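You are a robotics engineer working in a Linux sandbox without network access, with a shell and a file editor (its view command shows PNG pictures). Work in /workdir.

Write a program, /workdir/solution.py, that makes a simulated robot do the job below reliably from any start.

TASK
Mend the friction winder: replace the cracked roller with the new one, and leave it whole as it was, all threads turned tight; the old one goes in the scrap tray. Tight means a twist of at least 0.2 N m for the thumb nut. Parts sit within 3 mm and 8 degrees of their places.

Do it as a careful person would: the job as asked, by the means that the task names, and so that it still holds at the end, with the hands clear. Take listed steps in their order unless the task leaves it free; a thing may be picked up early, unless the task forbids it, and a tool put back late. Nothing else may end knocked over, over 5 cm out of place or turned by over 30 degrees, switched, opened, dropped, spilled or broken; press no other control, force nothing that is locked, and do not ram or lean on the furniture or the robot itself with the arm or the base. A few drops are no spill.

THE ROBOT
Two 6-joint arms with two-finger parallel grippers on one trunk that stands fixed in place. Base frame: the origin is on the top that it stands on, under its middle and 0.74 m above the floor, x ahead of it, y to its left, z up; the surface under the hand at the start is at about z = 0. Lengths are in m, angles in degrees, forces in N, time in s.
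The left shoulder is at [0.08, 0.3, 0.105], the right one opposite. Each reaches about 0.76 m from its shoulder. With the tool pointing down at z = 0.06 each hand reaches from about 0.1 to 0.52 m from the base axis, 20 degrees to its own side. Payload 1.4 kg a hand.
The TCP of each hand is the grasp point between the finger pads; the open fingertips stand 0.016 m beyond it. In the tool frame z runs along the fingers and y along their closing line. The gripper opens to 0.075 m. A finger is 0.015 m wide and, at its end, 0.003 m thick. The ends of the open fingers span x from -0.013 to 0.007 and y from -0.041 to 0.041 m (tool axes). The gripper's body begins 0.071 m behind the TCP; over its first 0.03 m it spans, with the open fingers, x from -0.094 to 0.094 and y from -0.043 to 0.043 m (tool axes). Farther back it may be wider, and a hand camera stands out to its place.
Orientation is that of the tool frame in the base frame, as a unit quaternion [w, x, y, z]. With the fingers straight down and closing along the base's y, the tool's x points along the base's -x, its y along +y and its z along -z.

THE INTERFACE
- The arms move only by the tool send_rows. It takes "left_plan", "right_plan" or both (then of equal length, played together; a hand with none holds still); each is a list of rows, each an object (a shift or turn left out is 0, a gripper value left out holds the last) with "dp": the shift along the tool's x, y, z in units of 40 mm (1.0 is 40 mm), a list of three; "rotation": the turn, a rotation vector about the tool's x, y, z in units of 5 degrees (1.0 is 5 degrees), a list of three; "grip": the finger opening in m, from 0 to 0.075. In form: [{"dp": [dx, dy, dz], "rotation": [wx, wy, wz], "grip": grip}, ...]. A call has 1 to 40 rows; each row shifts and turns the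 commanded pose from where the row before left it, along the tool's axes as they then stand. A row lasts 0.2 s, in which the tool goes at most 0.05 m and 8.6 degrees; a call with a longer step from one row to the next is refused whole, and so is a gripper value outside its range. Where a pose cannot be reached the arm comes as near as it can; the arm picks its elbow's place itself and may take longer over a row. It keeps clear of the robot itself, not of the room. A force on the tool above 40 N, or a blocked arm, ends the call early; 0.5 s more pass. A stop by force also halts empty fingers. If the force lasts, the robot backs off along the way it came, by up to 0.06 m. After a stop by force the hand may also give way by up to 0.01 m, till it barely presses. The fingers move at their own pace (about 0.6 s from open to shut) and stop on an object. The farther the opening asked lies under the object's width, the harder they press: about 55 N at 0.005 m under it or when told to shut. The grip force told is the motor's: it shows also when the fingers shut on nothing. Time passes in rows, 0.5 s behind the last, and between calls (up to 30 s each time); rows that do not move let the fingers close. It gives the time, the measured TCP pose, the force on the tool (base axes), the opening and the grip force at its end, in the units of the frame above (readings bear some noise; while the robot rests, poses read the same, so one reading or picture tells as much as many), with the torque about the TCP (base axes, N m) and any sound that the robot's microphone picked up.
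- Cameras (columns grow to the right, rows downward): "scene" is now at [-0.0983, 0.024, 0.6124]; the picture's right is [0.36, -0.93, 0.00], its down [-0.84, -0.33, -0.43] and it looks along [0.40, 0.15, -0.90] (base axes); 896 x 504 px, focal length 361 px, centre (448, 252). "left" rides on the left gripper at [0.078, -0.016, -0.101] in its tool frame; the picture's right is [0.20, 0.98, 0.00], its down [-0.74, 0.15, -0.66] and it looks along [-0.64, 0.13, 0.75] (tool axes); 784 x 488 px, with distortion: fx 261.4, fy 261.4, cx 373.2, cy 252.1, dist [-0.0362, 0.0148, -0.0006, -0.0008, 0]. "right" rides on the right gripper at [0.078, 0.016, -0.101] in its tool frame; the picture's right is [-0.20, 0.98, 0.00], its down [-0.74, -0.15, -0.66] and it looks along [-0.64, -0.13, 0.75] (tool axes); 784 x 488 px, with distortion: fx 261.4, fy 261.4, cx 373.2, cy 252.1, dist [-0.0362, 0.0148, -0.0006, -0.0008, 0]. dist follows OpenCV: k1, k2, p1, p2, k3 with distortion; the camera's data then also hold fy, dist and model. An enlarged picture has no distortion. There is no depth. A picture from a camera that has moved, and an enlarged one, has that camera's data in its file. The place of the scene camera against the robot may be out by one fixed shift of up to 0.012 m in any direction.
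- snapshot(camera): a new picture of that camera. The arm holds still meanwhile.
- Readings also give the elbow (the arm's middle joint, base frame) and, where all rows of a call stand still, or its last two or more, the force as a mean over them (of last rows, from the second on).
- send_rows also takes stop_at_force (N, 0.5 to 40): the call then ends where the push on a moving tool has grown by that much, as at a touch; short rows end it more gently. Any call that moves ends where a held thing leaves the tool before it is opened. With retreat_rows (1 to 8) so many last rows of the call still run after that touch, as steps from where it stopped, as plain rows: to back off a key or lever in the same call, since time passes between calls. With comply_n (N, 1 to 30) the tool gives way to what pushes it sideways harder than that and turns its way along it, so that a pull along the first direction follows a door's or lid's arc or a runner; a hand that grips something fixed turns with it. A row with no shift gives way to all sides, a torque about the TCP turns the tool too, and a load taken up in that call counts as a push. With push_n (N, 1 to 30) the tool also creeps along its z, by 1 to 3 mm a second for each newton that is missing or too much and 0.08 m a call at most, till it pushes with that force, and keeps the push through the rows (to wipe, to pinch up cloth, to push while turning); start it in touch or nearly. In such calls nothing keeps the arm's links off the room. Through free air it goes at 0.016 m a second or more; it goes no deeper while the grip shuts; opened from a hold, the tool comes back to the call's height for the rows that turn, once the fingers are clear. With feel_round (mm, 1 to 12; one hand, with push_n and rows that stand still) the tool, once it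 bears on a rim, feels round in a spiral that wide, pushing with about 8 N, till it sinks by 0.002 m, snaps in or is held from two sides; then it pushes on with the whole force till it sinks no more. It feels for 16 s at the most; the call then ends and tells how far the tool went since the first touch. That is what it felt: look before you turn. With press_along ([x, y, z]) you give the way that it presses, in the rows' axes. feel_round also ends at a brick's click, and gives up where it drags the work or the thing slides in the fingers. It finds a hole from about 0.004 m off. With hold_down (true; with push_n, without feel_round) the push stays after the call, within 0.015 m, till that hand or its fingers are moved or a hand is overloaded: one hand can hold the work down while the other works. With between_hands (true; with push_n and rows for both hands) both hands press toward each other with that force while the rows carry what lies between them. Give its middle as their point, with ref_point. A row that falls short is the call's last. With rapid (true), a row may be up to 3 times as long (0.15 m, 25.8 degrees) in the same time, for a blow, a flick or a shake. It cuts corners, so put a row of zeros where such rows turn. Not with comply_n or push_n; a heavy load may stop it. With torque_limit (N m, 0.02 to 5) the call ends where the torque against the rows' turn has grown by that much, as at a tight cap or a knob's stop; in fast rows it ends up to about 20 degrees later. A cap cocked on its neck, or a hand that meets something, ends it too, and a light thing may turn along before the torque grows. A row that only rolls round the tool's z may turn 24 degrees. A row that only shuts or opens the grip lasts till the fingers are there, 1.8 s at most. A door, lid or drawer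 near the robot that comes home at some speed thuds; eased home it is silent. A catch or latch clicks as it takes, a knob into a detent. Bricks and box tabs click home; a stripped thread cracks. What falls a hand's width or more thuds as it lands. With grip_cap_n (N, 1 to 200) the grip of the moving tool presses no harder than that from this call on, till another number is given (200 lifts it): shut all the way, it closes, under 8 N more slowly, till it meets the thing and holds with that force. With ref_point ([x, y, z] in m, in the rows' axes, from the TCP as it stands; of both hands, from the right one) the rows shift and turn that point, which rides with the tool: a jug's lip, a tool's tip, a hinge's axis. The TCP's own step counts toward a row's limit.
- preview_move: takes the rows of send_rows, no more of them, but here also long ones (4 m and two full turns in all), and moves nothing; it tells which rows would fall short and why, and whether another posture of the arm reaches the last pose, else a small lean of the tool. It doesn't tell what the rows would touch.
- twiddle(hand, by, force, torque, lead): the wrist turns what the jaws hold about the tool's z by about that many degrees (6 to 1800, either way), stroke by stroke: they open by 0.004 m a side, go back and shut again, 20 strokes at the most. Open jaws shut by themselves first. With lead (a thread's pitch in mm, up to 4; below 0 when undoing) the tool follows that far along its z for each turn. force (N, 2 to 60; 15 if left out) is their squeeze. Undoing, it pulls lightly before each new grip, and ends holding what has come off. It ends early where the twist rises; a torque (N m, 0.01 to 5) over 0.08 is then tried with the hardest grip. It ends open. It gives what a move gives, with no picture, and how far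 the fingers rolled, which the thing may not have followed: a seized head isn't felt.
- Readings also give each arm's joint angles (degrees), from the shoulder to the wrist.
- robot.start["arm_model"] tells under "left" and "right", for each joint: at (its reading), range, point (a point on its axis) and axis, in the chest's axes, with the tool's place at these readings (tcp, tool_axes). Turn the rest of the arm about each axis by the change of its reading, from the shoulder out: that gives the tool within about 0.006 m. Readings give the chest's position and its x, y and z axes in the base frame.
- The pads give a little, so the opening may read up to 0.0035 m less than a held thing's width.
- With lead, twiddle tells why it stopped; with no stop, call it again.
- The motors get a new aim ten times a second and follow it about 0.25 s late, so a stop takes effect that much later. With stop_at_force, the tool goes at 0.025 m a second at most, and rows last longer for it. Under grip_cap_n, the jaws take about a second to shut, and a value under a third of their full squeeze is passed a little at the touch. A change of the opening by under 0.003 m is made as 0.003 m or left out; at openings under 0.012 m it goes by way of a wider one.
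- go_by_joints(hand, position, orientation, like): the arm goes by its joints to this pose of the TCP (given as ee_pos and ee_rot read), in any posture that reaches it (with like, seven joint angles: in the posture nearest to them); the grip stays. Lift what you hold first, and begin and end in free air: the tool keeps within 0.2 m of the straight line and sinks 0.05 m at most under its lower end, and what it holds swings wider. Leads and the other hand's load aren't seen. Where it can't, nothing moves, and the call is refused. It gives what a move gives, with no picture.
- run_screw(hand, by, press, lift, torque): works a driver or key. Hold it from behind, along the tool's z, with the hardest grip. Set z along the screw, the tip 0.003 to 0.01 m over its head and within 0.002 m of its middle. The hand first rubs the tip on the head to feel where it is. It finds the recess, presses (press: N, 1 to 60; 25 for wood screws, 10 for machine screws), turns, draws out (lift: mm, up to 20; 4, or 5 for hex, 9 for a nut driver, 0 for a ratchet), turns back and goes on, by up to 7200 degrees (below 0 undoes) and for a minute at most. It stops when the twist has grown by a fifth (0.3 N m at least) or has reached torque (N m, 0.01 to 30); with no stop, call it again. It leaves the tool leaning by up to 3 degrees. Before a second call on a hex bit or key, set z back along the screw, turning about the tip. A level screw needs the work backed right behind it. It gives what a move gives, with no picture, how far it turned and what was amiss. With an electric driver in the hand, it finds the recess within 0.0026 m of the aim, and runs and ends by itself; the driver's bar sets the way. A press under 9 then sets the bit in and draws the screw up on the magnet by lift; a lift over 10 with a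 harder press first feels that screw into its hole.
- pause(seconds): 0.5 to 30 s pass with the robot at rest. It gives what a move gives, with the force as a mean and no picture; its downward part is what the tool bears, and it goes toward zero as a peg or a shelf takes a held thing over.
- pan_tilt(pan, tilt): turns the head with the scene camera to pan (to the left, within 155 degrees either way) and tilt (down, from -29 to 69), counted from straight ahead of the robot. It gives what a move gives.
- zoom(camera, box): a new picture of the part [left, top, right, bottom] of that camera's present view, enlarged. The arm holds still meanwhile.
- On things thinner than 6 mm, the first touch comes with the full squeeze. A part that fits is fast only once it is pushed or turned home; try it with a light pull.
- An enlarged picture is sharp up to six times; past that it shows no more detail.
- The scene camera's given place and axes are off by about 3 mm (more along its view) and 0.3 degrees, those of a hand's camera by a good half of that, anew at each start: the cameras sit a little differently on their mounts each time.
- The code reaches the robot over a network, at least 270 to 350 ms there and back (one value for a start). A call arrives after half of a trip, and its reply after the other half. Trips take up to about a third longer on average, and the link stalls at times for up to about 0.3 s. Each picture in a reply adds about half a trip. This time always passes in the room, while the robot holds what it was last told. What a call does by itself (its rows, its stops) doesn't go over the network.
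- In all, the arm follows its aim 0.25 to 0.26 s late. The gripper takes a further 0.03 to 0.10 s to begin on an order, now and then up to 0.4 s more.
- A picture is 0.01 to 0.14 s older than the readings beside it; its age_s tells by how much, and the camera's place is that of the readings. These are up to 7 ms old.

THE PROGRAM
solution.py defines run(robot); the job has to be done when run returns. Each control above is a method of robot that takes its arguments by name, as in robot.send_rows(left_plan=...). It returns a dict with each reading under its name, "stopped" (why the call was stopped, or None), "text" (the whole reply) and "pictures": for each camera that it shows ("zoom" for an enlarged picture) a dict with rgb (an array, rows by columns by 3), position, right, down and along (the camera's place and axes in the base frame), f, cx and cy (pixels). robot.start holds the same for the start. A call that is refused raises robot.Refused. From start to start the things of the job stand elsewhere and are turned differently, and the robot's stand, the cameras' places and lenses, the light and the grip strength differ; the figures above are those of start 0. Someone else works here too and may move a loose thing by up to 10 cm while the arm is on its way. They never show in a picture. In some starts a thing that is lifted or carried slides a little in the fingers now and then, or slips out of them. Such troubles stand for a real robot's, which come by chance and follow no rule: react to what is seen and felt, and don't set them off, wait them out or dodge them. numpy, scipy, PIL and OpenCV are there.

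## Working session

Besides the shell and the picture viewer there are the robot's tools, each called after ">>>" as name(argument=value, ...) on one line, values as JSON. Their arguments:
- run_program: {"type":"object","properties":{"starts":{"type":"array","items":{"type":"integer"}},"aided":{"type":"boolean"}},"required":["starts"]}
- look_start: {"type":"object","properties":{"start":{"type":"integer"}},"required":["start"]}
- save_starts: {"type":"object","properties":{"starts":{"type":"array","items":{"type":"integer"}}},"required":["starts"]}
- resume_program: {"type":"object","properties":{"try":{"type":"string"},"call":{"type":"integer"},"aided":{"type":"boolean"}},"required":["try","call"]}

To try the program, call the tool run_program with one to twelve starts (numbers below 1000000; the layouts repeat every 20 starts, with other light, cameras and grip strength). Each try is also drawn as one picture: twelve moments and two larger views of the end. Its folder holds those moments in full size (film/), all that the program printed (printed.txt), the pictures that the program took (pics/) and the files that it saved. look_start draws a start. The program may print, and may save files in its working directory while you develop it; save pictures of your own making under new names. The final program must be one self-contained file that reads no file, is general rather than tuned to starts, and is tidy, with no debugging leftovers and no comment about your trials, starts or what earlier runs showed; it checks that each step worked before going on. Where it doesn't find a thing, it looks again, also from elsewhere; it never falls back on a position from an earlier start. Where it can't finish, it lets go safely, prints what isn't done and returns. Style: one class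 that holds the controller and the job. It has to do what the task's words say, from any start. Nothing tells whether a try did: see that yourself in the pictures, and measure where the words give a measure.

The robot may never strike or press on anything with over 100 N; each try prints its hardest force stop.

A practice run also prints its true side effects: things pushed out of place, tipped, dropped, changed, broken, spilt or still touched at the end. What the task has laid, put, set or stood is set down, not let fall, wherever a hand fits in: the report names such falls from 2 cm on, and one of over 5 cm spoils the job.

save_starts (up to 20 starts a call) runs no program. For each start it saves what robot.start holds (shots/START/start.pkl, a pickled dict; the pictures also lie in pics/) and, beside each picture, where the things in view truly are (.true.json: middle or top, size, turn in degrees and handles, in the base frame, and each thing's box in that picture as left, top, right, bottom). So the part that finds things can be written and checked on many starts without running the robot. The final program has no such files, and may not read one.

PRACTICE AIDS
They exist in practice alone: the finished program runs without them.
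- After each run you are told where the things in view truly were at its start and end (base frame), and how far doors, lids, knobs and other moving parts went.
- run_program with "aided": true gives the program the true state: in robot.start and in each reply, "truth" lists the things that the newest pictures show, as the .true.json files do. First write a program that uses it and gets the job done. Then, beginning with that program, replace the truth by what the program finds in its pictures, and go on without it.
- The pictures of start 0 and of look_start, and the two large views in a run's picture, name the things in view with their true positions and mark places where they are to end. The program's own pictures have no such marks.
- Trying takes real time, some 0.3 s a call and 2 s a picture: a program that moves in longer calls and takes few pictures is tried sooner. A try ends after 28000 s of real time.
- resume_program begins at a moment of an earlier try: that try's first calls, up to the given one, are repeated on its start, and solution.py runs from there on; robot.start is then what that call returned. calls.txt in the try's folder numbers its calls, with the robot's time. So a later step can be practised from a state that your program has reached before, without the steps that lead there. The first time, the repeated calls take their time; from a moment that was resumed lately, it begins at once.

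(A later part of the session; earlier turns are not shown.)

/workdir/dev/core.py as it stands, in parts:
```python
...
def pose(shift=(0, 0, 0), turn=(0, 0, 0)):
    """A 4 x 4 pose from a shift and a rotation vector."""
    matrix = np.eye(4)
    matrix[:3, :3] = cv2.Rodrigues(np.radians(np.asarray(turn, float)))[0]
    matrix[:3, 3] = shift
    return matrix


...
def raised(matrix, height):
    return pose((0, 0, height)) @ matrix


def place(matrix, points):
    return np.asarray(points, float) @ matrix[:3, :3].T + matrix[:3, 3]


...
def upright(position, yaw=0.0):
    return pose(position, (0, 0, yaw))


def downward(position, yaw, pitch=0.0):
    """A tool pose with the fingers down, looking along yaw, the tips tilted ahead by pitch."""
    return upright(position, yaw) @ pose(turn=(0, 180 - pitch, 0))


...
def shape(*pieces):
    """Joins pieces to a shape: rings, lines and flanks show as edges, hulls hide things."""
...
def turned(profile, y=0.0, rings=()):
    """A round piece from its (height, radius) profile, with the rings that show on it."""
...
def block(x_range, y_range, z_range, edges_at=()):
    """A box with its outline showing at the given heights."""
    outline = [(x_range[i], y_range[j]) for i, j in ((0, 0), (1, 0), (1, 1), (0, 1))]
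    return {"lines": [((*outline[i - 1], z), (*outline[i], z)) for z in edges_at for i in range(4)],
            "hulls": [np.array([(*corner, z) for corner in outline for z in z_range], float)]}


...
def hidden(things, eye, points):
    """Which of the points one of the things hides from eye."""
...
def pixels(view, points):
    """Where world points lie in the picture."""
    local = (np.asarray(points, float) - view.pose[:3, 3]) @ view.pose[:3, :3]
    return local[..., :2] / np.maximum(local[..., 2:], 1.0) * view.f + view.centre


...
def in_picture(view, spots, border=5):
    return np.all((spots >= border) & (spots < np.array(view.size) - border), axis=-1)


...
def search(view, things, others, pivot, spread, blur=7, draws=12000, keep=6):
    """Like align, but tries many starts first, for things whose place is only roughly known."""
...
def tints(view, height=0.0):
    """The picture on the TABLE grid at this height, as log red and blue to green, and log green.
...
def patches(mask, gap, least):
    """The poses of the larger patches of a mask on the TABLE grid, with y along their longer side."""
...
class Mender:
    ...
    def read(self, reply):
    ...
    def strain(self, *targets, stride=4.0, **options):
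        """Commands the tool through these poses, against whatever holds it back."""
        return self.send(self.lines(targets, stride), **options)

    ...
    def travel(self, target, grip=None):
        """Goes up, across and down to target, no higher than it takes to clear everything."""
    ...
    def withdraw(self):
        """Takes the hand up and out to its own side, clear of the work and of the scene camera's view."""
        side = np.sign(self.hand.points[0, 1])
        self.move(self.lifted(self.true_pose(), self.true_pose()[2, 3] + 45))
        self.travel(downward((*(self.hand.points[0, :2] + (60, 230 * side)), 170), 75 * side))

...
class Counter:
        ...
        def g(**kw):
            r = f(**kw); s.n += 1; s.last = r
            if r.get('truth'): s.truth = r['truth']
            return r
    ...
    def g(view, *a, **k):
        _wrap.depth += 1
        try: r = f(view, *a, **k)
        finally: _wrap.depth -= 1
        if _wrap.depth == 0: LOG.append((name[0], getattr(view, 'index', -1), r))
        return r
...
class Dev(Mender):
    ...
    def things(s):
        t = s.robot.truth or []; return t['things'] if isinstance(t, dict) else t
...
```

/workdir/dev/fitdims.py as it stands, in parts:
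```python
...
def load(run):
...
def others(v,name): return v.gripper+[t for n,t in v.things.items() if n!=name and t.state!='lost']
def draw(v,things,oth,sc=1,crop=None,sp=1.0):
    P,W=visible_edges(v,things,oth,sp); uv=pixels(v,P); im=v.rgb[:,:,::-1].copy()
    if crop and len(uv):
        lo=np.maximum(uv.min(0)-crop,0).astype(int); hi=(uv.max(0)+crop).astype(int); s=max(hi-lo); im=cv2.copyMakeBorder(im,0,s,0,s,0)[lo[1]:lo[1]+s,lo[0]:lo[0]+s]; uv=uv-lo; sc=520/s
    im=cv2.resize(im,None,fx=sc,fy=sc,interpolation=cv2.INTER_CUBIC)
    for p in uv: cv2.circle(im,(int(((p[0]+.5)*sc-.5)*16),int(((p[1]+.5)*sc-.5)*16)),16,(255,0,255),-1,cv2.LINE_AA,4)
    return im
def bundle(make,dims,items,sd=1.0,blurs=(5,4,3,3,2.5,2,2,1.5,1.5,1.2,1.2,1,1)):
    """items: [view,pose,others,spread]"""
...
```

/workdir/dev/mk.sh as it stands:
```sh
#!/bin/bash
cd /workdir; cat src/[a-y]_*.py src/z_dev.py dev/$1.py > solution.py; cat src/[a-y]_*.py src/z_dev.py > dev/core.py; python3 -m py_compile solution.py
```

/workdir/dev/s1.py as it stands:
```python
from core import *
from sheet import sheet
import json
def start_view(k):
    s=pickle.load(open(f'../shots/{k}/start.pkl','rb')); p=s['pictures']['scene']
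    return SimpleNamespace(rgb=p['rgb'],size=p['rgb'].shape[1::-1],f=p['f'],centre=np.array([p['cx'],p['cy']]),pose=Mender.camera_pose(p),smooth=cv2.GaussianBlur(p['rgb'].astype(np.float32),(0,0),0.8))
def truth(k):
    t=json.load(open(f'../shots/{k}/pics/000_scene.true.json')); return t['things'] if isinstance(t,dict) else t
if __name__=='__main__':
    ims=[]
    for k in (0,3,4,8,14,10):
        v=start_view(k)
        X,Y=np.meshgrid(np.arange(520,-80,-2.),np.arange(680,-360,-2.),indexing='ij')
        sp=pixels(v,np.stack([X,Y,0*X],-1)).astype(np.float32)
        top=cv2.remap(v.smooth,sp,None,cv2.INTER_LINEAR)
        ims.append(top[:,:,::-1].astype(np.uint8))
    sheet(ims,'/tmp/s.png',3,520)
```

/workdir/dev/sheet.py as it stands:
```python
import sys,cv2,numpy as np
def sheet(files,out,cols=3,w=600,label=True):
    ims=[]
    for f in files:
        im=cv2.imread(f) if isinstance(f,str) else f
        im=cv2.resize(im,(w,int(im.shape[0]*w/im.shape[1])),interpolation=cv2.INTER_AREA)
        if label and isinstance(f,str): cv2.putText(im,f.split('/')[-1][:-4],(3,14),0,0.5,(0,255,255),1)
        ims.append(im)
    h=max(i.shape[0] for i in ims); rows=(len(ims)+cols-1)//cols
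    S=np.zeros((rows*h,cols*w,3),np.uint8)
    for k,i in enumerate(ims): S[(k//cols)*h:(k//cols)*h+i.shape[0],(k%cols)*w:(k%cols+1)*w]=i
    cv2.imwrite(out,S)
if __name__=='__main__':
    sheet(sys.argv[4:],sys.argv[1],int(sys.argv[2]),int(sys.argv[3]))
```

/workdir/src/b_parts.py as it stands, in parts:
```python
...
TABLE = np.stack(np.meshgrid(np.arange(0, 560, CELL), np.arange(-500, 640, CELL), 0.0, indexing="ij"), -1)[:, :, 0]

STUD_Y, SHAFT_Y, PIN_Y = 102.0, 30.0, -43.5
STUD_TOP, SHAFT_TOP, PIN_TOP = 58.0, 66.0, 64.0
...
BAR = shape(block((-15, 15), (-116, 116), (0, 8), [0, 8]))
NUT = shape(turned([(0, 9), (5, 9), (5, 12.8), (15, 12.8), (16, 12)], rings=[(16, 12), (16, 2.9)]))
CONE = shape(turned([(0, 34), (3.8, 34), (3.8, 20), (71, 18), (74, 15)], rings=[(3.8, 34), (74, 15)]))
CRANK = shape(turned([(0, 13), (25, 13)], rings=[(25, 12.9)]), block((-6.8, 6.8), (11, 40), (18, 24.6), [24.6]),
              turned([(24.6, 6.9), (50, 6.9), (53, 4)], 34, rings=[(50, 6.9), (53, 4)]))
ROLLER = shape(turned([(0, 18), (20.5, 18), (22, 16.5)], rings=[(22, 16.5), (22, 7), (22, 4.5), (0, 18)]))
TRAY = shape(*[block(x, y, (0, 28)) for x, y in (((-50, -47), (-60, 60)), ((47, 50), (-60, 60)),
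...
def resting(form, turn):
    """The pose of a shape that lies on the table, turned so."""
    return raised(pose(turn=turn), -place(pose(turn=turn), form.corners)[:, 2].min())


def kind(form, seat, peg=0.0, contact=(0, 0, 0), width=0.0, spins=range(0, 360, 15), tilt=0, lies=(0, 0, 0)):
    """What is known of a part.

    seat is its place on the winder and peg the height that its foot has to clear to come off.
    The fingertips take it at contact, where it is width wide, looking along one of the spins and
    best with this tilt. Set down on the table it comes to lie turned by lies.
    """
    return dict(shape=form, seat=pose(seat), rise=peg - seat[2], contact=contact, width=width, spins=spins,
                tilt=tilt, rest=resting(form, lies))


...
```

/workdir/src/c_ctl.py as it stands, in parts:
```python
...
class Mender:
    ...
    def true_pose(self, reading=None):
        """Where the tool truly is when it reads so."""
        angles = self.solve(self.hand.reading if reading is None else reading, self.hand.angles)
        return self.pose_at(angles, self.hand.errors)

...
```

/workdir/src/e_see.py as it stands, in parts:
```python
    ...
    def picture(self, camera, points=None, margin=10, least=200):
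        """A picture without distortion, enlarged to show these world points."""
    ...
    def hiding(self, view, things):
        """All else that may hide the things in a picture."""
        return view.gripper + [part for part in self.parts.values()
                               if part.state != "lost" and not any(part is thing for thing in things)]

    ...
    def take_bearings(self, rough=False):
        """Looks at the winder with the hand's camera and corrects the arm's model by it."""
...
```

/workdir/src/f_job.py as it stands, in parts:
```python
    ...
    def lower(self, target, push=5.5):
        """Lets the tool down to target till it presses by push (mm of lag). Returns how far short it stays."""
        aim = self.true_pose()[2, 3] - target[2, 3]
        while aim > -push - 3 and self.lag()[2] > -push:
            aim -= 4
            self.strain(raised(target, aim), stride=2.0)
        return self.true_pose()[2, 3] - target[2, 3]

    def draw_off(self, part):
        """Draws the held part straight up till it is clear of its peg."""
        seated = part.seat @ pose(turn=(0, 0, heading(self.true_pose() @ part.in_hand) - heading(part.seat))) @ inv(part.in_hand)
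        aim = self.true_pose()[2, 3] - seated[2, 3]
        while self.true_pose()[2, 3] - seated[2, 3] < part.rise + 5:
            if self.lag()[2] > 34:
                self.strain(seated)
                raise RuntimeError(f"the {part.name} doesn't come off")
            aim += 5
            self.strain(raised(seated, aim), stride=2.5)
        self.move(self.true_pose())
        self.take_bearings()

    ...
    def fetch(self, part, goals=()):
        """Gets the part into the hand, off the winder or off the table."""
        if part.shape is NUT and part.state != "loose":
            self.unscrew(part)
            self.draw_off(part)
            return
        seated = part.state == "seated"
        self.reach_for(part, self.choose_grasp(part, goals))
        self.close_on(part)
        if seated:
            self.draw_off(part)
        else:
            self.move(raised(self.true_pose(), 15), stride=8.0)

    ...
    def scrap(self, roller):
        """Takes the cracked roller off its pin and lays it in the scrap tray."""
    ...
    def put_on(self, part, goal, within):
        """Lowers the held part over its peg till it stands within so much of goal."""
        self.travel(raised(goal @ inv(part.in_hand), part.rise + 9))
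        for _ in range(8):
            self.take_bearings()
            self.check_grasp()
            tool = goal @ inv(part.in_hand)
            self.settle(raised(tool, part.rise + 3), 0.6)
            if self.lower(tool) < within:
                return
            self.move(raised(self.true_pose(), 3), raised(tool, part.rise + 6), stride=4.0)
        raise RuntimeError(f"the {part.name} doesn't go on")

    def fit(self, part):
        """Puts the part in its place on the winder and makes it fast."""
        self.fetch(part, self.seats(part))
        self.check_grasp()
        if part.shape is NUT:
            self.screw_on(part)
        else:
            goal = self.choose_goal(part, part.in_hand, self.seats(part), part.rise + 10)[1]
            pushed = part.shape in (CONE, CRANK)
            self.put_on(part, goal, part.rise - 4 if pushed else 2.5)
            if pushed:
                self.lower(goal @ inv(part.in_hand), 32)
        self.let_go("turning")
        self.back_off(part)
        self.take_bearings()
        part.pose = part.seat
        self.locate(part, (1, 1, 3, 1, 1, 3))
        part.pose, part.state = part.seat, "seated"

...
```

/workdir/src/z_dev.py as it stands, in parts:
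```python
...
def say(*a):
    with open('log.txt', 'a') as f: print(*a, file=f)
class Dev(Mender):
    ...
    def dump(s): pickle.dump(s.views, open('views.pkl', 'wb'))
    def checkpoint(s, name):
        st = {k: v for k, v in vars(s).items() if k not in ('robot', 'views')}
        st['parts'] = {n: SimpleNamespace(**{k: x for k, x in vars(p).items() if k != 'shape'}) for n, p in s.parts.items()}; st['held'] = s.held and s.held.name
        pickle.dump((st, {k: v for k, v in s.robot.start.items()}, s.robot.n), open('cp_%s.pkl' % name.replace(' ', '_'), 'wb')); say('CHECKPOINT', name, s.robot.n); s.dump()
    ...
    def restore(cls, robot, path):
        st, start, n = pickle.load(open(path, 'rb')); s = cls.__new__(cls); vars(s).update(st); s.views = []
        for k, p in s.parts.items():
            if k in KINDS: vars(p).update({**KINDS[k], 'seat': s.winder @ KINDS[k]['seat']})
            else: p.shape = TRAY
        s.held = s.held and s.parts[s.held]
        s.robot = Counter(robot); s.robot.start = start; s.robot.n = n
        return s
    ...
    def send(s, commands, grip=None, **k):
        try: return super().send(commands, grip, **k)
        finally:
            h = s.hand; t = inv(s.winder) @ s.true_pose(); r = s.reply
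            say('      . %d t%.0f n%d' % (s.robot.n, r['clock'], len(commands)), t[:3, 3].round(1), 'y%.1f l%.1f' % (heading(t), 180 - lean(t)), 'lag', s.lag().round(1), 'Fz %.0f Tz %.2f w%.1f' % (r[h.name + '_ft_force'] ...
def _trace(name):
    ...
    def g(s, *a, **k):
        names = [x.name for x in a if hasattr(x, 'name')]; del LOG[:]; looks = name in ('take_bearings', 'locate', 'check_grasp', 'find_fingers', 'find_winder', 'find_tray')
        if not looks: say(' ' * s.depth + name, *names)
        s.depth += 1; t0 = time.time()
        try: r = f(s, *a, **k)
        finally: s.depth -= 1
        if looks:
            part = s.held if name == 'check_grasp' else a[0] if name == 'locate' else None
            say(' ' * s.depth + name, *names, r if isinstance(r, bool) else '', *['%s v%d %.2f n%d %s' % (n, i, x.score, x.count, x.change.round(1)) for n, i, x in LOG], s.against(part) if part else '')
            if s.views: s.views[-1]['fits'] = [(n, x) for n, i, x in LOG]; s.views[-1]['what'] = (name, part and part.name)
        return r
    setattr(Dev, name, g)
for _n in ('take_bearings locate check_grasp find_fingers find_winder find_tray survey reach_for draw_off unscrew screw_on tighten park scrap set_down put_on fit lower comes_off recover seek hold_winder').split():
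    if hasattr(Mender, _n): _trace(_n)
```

View /tmp/s.png

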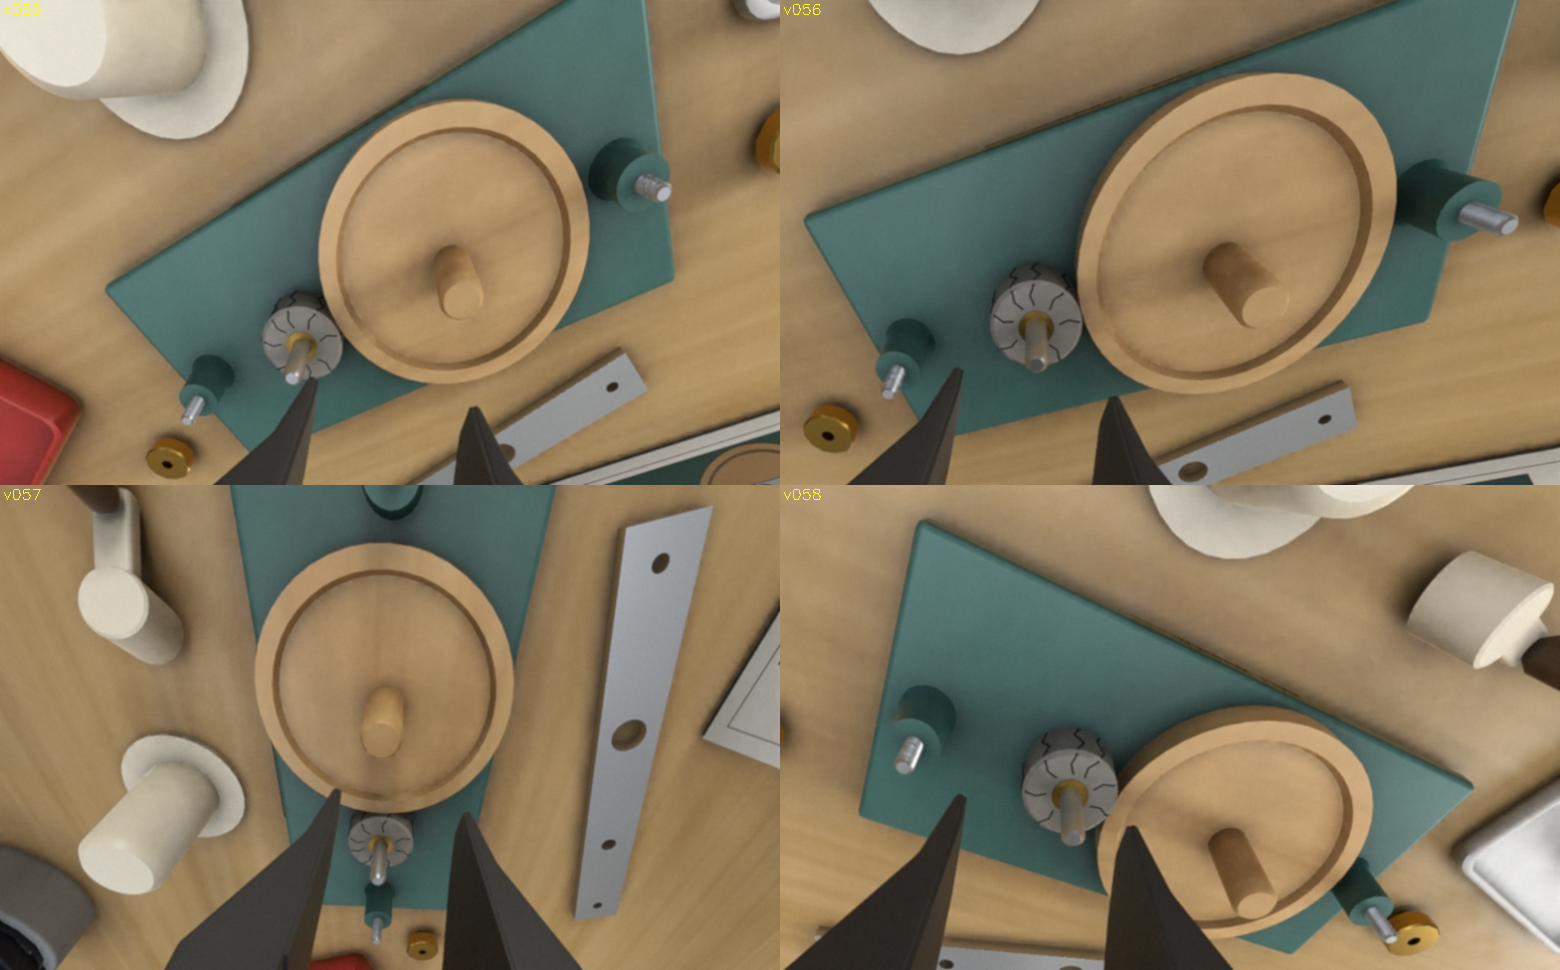

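```bash
cd /workdir/dev; cat > u5.py <<'EOF'
from fitdims import *
def make(g):
    P=[block((-57.6, 57.6), (-119.4, 119.4), (0, 12.4), [12.4])]
    P+=[turned([(12,g.pr),(40,g.pr),(40,g.sr),(g.st-1,g.sr),(g.st,g.sr-1)],y,rings=[(40,g.pr),(g.st,g.sr-1)]) for y in (g.sy,-g.sy)]
    P+=[turned([(12,g.nr),(g.nt-1,g.nr),(g.nt,g.nr-1)],g.ny,rings=[(g.nt,g.nr-1)])]
    P+=[turned([(14,g.wr),(g.wz,g.wr),(g.wz,g.hr),(g.ht,g.hr)],g.hy,rings=[(g.wz,g.wr),(g.wz,g.wi),(g.ht,g.hr)])]
    P+=[turned([(14,g.rr),(g.rz,g.rr)],g.ny,rings=[(g.rz,g.rr),(g.rz,g.br)])]
    return shape(*P)
dims=dict(pr=9,sr=3,st=58,sy=102,nr=4,nt=64,ny=-43.5,wr=55,wz=31,wi=47.8,hr=7,ht=66,hy=30,rr=18,rz=36,br=7)
items=[]
for run in ['020_start0','020_start16']:
    V=load(run)
    for v in V[-4:]:
        items.append([v,v.winder,v.gripper+[t for t in v.things.values() if t.state=='loose'],np.array([1,1,1,.5,.5,.5])])
form,poses,ch=bundle(make,dims,items,sd=dict(st=3,nt=3,ht=3,rz=2))
print(ch)
sheet([draw(it[0],[SimpleNamespace(shape=form,pose=p)],it[2]) for it,p in zip(items,poses)][1:7:1][:4],'/tmp/s.png',2,784)
def make(g):
    return shape(block((-g.x,g.x),(-g.y,g.y),(0,8),[0,8]),{'rings':[(g.a,8,g.ra),(-g.a,8,g.ra),(g.b,8,g.rb),(g.c,8,g.rc)]})
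items=[[v,v.things['bar'].pose,others(v,'bar'),np.array([2,2,2,1,1,1])] for run in ['020_start0','020_start16'] for v in load(run) if getattr(v,'what',(0,0))[1]=='bar' or v.index==57]
bundle(make,dict(x=15,y=116,a=102,ra=3.4,b=30,rb=7.5,c=-43.5,rc=4.4),items)
EOF
python3 u5.py
```

```text
{'pr': 8.91, 'sr': 2.98, 'st': 57.21, 'sy': 101.8, 'nr': 3.97, 'nt': 64.07, 'ny': -43.32, 'wr': 54.88, 'wz': 31.33, 'wi': 47.75, 'hr': 7.88, 'ht': 64.85, 'hy': 29.95, 'rr': 17.91, 'rz': 34.35, 'br': 6.51}
sd [0.02 0.02 0.08 0.03 0.03 0.15 0.04 0.02 0.04 0.02 0.02 0.11 0.03 0.02 0.07 0.05]
scores [0.81 0.81 0.86 0.8  0.89 0.88 0.9  0.84]
[[-0.04  0.06 -0.05 -0.04 -0.13 -0.02]
 [-0.13 -0.03  0.02 -0.03 -0.11 -0.07]
 [ 0.02  0.12 -0.05 -0.02 -0.    0.01]
 [-0.05 -0.07 -0.09  0.07 -0.14 -0.02]
 [-0.01  0.05 -0.07 -0.07 -0.16 -0.01]
 [-0.05 -0.02 -0.04  0.   -0.11  0.03]
 [ 0.04  0.11 -0.01 -0.06 -0.06  0.03]
 [ 0.01 -0.08 -0.13  0.1  -0.05  0.13]]
{'x': 15.08, 'y': 115.68, 'a': 101.68, 'ra': 3.01, 'b': 30.15, 'rb': 8.41, 'c': -43.31, 'rc': 4.17}
sd [0.06 0.39 0.36 0.08 0.24 0.04 0.22 0.07]
scores [0.93 0.91 0.97 0.84 0.96 0.97 0.96 0.94]
```

View /tmp/s.png

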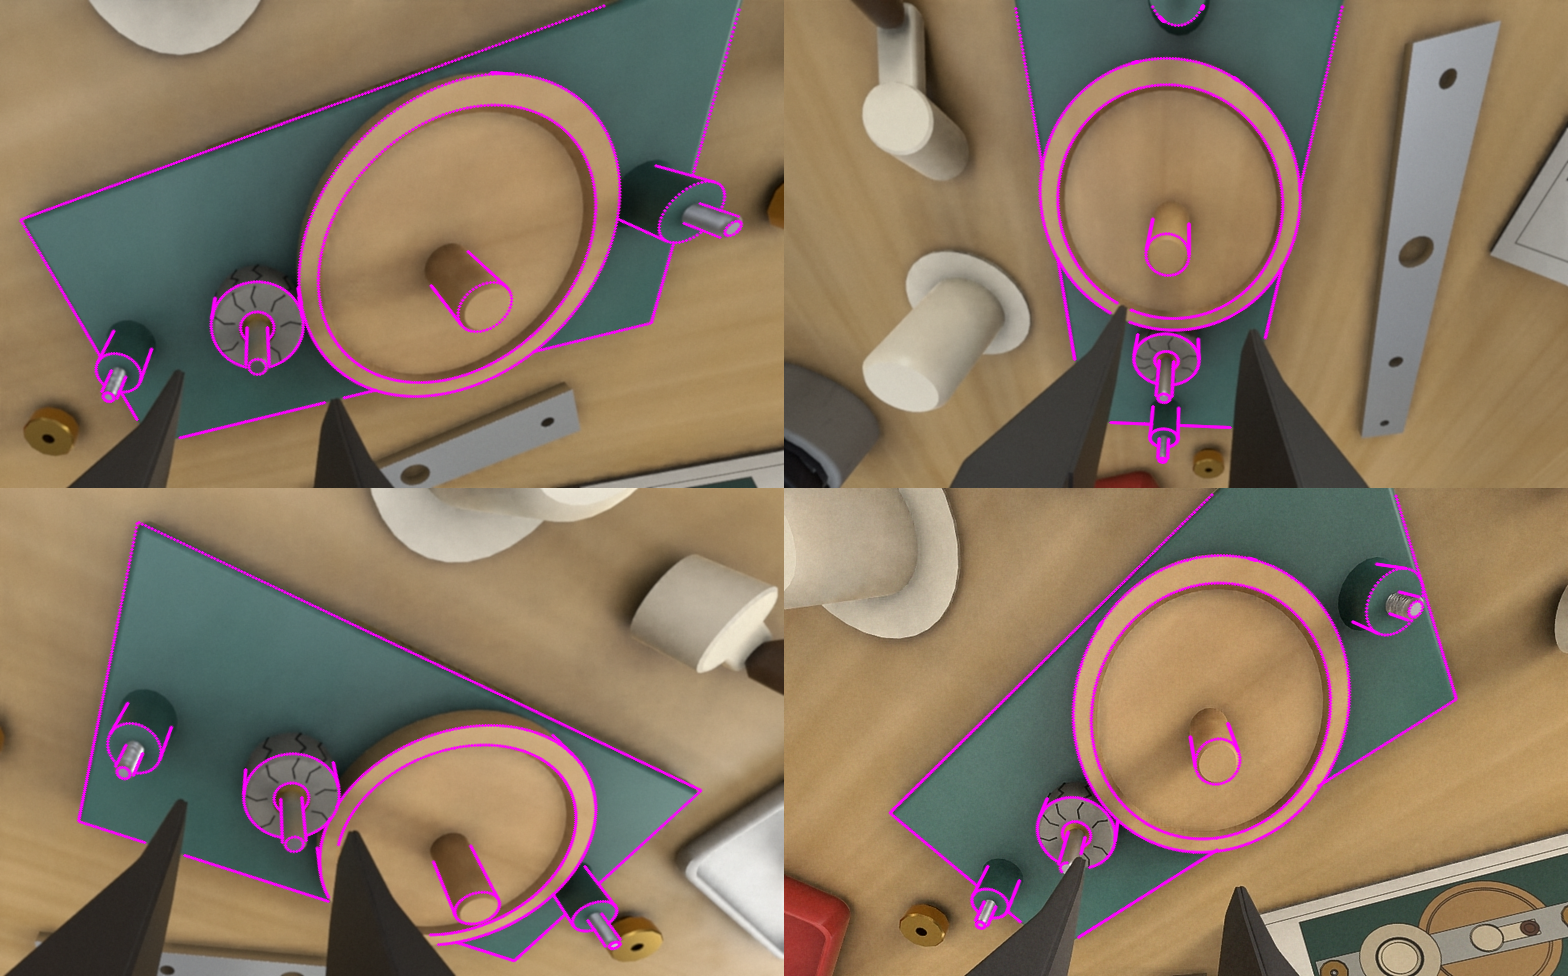

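```bash
cd /workdir; python3 - <<'EOF'
def sub(f,a,b):
    s=open(f).read(); assert s.count(a)==1,(f,a,s.count(a)); open(f,'w').write(s.replace(a,b))
s=open('src/b_parts.py').read()
a=s.index('STUD_Y, SHAFT_Y'); b=s.index('NUT = shape')
s=s[:a]+'''STUD_Y, SHAFT_Y, PIN_Y = 101.8, 30.0, -43.3
STUD_TOP, SHAFT_TOP, PIN_TOP = 57.2, 65.0, 64.0
BASE = shape(block((-57.6, 57.6), (-119.4, 119.4), (0, 12.4), [12.4]),
             *[turned([(12, 9), (40, 9), (40, 3), (STUD_TOP, 3)], y, [(40, 9)]) for y in (STUD_Y, -STUD_Y)],
             turned([(12, 4), (PIN_TOP, 4)], PIN_Y))
WHEEL = shape(turned([(0, 54.9), (17.3, 54.9), (17.3, 7.9), (51, 7.9)], rings=[(17.3, 54.9), (17.3, 47.8)]))
BAR = shape(block((-15, 15), (-115.8, 115.8), (0, 8), [0, 8]),
            {"rings": [(SHAFT_Y, 8, 8.4), (PIN_Y, 8, 4.2), (STUD_Y, 8, 3.1), (-STUD_Y, 8, 3.1)]})
'''+s[b:]
s=s.replace('ROLLER = shape(turned([(0, 18), (20.5, 18), (22, 16.5)], rings=[(22, 16.5), (22, 7), (22, 4.5), (0, 18)]))','ROLLER = shape(turned([(0, 18), (20.5, 18)], rings=[(20.5, 18), (21, 6.5), (1, 18)]))')
open('src/b_parts.py','w').write(s)
EOF
dev/mk.sh y3; cd dev; cat > u6.py <<'EOF'
from fitdims import *
from s1 import start_view,truth
import collections
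S=collections.defaultdict(list)
def ref(v):
    sp=pixels(v,TABLE); c=cv2.remap(v.smooth,sp.astype(np.float32),None,cv2.INTER_LINEAR)+4
    val=np.log(np.stack([c[...,0]/c[...,1],c[...,2]/c[...,1],c[...,1]],-1)); w=in_picture(v,sp)&(val[...,0]>.08)&(val[...,0]<.45)&(val[...,1]<-.18)&(val[...,2]>4)
    return np.median(val[w],0) if w.sum()>500 else None
def add(n,v,r,P,oth):
    uv=pixels(v,P); ok=in_picture(v,uv)&~hidden(oth,v.pose[:3,3],P)
    if ok.sum()<8: return
    c=v.smooth[uv[ok,1].astype(int),uv[ok,0].astype(int)]+4
    S[n].append(np.median(np.log(np.c_[c[:,0]/c[:,1],c[:,2]/c[:,1],c[:,1]])-r,0))
def disc(z,r0,r1,y=0):
    g=np.random.default_rng(0); a=g.uniform(0,7,40); r=g.uniform(r0,r1,40); return np.c_[r*np.cos(a),y+r*np.sin(a),0*a+z]
TOP={'cone':disc(74,0,12),'crank':disc(25,0,10),'crank-end nut':disc(16,5,10),'cone-end nut':disc(16,5,10),'bar':disc(8,0,10,-10),'cracked roller':disc(20.6,9,16)}
for run in ['020_start0','020_start16']+['017_start%d'%k for k in (1,2,7,11,14)]:
    for v in load(run):
        r=ref(v)
        if r is None or v.index<1: continue
        for n,P in TOP.items():
            t=v.things.get(n)
            if t and t.state in('seated','loose'): add(n[-3:] if 'nut' in n else n,v,r,place(t.pose,P),others(v,n))
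        t=v.things.get('crank')
        if t and t.state in('seated','loose'): add('knob',v,r,place(t.pose,disc(53,0,3,34)),others(v,'crank'))
for k in range(20):
    v=start_view(k); r=ref(v)
    for o in truth(k):
        if o['name']=='new roller':
            uv=pixels(v,np.array(o['centre'])*1000).astype(int); c=v.smooth[uv[1]-14:uv[1]+14,uv[0]-14:uv[0]+14].reshape(-1,3)+4
            val=np.log(np.c_[c[:,0]/c[:,1],c[:,2]/c[:,1],c[:,1]])-r; m=val[:,0]>.3
            if m.sum()>30: S['orange'].append(np.median(val[m],0)); print(k,o.get('size'),end=' ')
print()
for n,a in S.items(): print(n,len(a),*np.percentile(a,[2,20,50,80,98],axis=0).T)
EOF
python3 u6.py
```

```text
0 [0.036, 0.036, 0.022] 2 [0.036, 0.036, 0.022] 3 [0.036, 0.036, 0.022] 5 [0.036, 0.036, 0.022] 6 [0.036, 0.036, 0.022] 7 [0.036, 0.036, 0.022] 8 [0.036, 0.036, 0.022] 9 [0.036, 0.036, 0.022] 12 [0.036, 0.036, 0.022] 13 [0.036, 0.036, 0.022] 14 [0.036, 0.036, 0.022] 16 [0.036, 0.036, 0.022] 17 [0.036, 0.036, 0.022] 19 [0.036, 0.036, 0.022] 
crank 90 [-0.17 -0.15 -0.14 -0.12 -0.09] [0.17 0.23 0.25 0.27 0.31] [0.07 0.17 0.31 0.42 0.47]
bar 108 [-0.21 -0.2  -0.19 -0.18 -0.14] [0.26 0.34 0.36 0.37 0.38] [-0.41 -0.14  0.06  0.39  0.51]
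knob 64 [-0.14  0.04  0.06  0.08  0.11] [0.08 0.14 0.17 0.2  0.27] [-0.73 -0.61 -0.54 -0.47  0.21]
cone 53 [-0.21 -0.16 -0.15 -0.14 -0.13] [0.24 0.25 0.27 0.29 0.31] [0.06 0.17 0.4  0.44 0.49]
nut 107 [-0.16  0.03  0.06  0.08  0.11] [-0.65 -0.44 -0.39 -0.35 -0.12] [-1.28 -0.46 -0.26 -0.04  0.38]
cracked roller 11 [-0.17 -0.16 -0.16 -0.15 -0.14] [0.27 0.28 0.29 0.3  0.31] [-0.66 -0.3  -0.23 -0.18 -0.08]
orange 14 [0.4  0.42 0.44 0.44 0.45] [-0.21 -0.19 -0.15 -0.15 -0.13] [-0.62 -0.49 -0.44 -0.4  -0.32]
```

```bash
cd /workdir; python3 - <<'EOF'
def sub(f,a,b):
    s=open(f).read(); assert s.count(a)==1,(f,a,s.count(a)); open(f,'w').write(s.replace(a,b))
s=open('src/b_parts.py').read()
a=s.index('def kind(');
s=s[:a]+'''def kind(form, seat, peg=0.0, colour=None, contact=(0, 0, 0), width=0.0, spins=range(0, 360, 15), tilt=0,
         lies=(0, 0, 0)):
    """What is known of a part.

    seat is its place on the winder and peg the height that its foot has to clear to come off.
    The fingertips take it at contact, where it is width wide, looking along one of the spins and
    best with this tilt. Set down on the table it comes to lie turned by lies.
    """
    return dict(shape=form, seat=pose(seat), rise=peg - seat[2], colour=colour, contact=contact, width=width,
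                spins=spins, tilt=tilt, rest=resting(form, lies))


# Colours as tints gives them: red and blue.
CREAM, STEEL, GREY, BRASS, ORANGE = (-0.15, 0.26), (-0.19, 0.35), (-0.16, 0.29), (0.05, -0.42), (0.43, -0.17)
KINDS = {"base": kind(BASE, (0, 0, 0)),
         "wheel": kind(WHEEL, (0, SHAFT_Y, 14)),
         "cone": kind(CONE, (0, PIN_Y, 49), PIN_TOP, CREAM, (0, 0, 45), 37),
         "crank": kind(CRANK, (0, SHAFT_Y, 50), SHAFT_TOP, CREAM, (0, 0, 14), 25, [-90], -15, (-34, 0, 0)),
         "crank-end nut": kind(NUT, (0, STUD_Y, 48), STUD_TOP, BRASS, (0, 0, 8.5), 24.5),
         "cone-end nut": kind(NUT, (0, -STUD_Y, 48), STUD_TOP, BRASS, (0, 0, 8.5), 24.5),
         "bar": kind(BAR, (0, 0, 40), SHAFT_TOP, STEEL, (0, -4, 6.5), 29.5, [-90, 90]),
         "cracked roller": kind(ROLLER, (0, PIN_Y, 14), PIN_TOP, GREY, (0, 0, 14), 35),
         "new roller": kind(ROLLER, (0, PIN_Y, 14), PIN_TOP, ORANGE, (0, 0, 14), 35)}
'''
open('src/b_parts.py','w').write(s)
open('src/e_see.py','a').write('''
    def spot(self, part, camera):
        """Looks for a lost part wherever this camera shows its colour."""
        overview = self.picture(camera)
        height = place(part.rest, part.shape.corners)[:, 2].mean()
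        red, blue, _ = tints(overview, height)
        mask = (np.abs(red - part.colour[0]) < 0.11) & (np.abs(blue - part.colour[1]) < 0.17)
        mask &= norm(TABLE[..., :2] - self.hand.points[0, :2], axis=2) < 520
        mask[mask] = ~hidden(self.hiding(overview, [part]), overview.pose[:3, 3], TABLE[mask] + (0, 0, height))
        span = np.ptp(part.shape.corners, axis=0).max()
        found = [(0.5, None)]
        for patch in [patch for patch in patches(mask, 12, 150) if 0.5 * span < patch.sides[1] < 2 * span][:6]:
            view = self.picture(camera, place(patch.pose, span * np.array([(-1, -1, 0), (1, -1, 0), (-1, 1, 0), (1, 1, 0.5)])))
            for yaw in [0] if len(part.spins) > 2 else range(0, 360, 45):
                guess = patch.pose @ upright((0, 0, 0), yaw) @ part.rest
                guess[:2, 3] += patch.pose[:2, 3] - place(guess, part.shape.corners)[:, :2].mean(0)
                fit = search(view, [SimpleNamespace(shape=part.shape, pose=guess)], self.hiding(view, [part]),
                             patch.pose, np.array([6, 6, 3, 1, 1, 15.0]), draws=3000, keep=2)
                found.append((fit.score * (fit.count > 30), fit.motion @ guess))
        best = max(found, key=lambda entry: entry[0])[1]
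        if best is not None:
            part.pose, part.state = best, "loose"
        return best is not None

    def seek(self, part):
        """Looks for a lost part from one place after another."""
        for bearing in (15, -35, -70, 45):
            ahead = upright(self.hand.points[0] * (1, 1, 0), bearing)
            self.travel(downward(place(ahead, (220, 0, 175)), bearing), 75)
            self.take_bearings()
            if self.spot(part, self.hand.name) or self.spot(part, "scene"):
                return
        raise RuntimeError(f"the {part.name} wasn't found")
''')
sub('src/f_job.py','''        if part.shape is NUT and part.state != "loose":''','''        if part.state == "lost":
            self.seek(part)
        if part.shape is NUT and part.state != "loose":''')
sub('src/f_job.py','''            if self.lower(tool) < within:
                return
''','''            if self.lower(tool) < within:
                return
            self.send([self.hand.command] * 2, push_n=8, feel_round=4,
                      press_along=(self.hand.command[:3, :3].T @ (0, 0, -1)).tolist())
            self.hand.command = self.hand.reading
            tool[:2, 3] = self.true_pose()[:2, 3]
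            if self.lower(tool) < within:
                return
''')
sub('src/f_job.py','''                self.lower(goal @ inv(part.in_hand), 32)
''','''                self.press_home(part)
''')
sub('src/f_job.py','''    def draw_off(self, part):''','''    def press_home(self, part):
        """Pushes the held part down on its peg, harder than any such fit takes."""
        tool = self.true_pose()
        for depth in range(8, 75, 4):
            if self.strain(raised(tool, -depth), stride=2.5) or self.hand.push > 29:
                break
        self.strain(raised(tool, self.true_pose()[2, 3] - tool[2, 3]))

    def draw_off(self, part):''')
sub('src/z_dev.py',"recover seek hold_winder","recover seek spot press_home hold_winder")
sub('src/z_dev.py',"'find_winder', 'find_tray')\n","'find_winder', 'find_tray', 'spot')\n")
sub('src/z_dev.py',"if name == 'locate' else None","if name in ('locate', 'spot') else None")
EOF
cat > dev/y4.py <<'EOF'
def run(robot):
    m=Dev.restore(robot,'/workdir/runs/020_start0/cp_open.pkl')
    try: body(m)
    except Exception: say(traceback.format_exc()); print(traceback.format_exc()[-300:])
    finally: m.dump()
def body(m):
    m.scrap(m.parts['cracked roller']); m.checkpoint('scrapped')
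    for n in ('new roller','bar','cone-end nut','crank-end nut','crank','cone'):
        m.fit(m.parts[n]); m.checkpoint('on '+n)
    m.withdraw()
EOF
dev/mk.sh y4
```

```text
(no output)
```

>>> resume_program(try="020_start0", call=330, aided=true)

```text
start 0: the program ran to its end; ended at 1281 s after 362 calls; force stops 0; side effects: none; picture: runs/021_start0/film.png
truly, at the start (base frame, m): drive wheel middle [0.27, 0.17, 0.04], turned -90.0 degrees; new roller middle [0.205, 0.355, 0.015], turned -102.0 degrees; bridge bar middle [0.27, 0.14, 0.044], turned -90.0 degrees; thumb nut middle [0.27, 0.242, 0.056], turned -90.0 degrees; thumb nut middle [0.27, 0.038, 0.056], turned -90.0 degrees; winder crank middle [0.27, 0.184, 0.077], turned -90.0 degrees; yarn cone middle [0.27, 0.096, 0.086], turned -90.0 degrees; winder scrap top [0.236, -0.122, 0.004], turned -67.0 degrees; yellow t-shirt middle [0.428, -0.386, 0.032], its own corners (two of the hem, then the upper outer ends) [[0.349, -0.39, 0.001], [0.421, -0.382, 0.001], [0.477, -0.484, 0.001], [0.373, -0.309, 0.001]], the middle of its top edge [0.512, -0.408, 0.005], 20% lying open; leaflet middle [0.53, 0.368, 0.133], turned -90.0 degrees; winder base middle [0.27, 0.14, 0.032], turned -90.0 degrees; spares tray middle [0.205, 0.355, 0.006], turned -102.0 degrees; scrap tray middle [0.236, -0.122, 0.014], turned -67.0 degrees
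truly, at the end (base frame, m): drive wheel middle [0.267, 0.169, 0.04], turned -89.0 degrees; new roller middle [0.268, 0.096, 0.025], turned 132.0 degrees; bridge bar middle [0.268, 0.14, 0.044], turned -89.0 degrees; thumb nut middle [0.267, 0.242, 0.056], turned 71.0 degrees; thumb nut middle [0.269, 0.038, 0.056], turned 54.0 degrees; winder crank middle [0.163, 0.212, 0.022], turned -89.0 degrees; yarn cone middle [0.152, 0.102, 0.037], turned -105.0 degrees; cracked roller middle [0.24, -0.126, 0.015], turned -67.0 degrees; winder scrap top [0.236, -0.122, 0.004], turned -67.0 degrees; winder base middle [0.268, 0.14, 0.032], turned -89.0 degrees; spares tray middle [0.205, 0.355, 0.006], turned -102.0 degrees; scrap tray middle [0.236, -0.122, 0.014], turned -67.0 degrees; leaflet middle [0.53, 0.368, 0.133], turned -90.0 degrees; yellow t-shirt middle [0.428, -0.386, 0.032], its own corners (two of the hem, then the upper outer ends) [[0.349, -0.39, 0.001], [0.421, -0.382, 0.001], [0.477, -0.484, 0.001], [0.373, -0.309, 0.001]], the middle of its top edge [0.512, -0.408, 0.005], 20% lying open
target, stride=30.0, grip=grip)
    ~~~~~~~~~^^^^^^^^^^^^^^^^^^^^^^^^^^^^^^^^^^^^^^^^^^^^^^^^^^^^^^^^^^^^^^
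  File "solution.py", line 560, in move
    raise RuntimeError(f"the {self.hand.name} hand was held up: {stopped or 'it met something'}")
RuntimeError: the left hand was held up: out of reach
```

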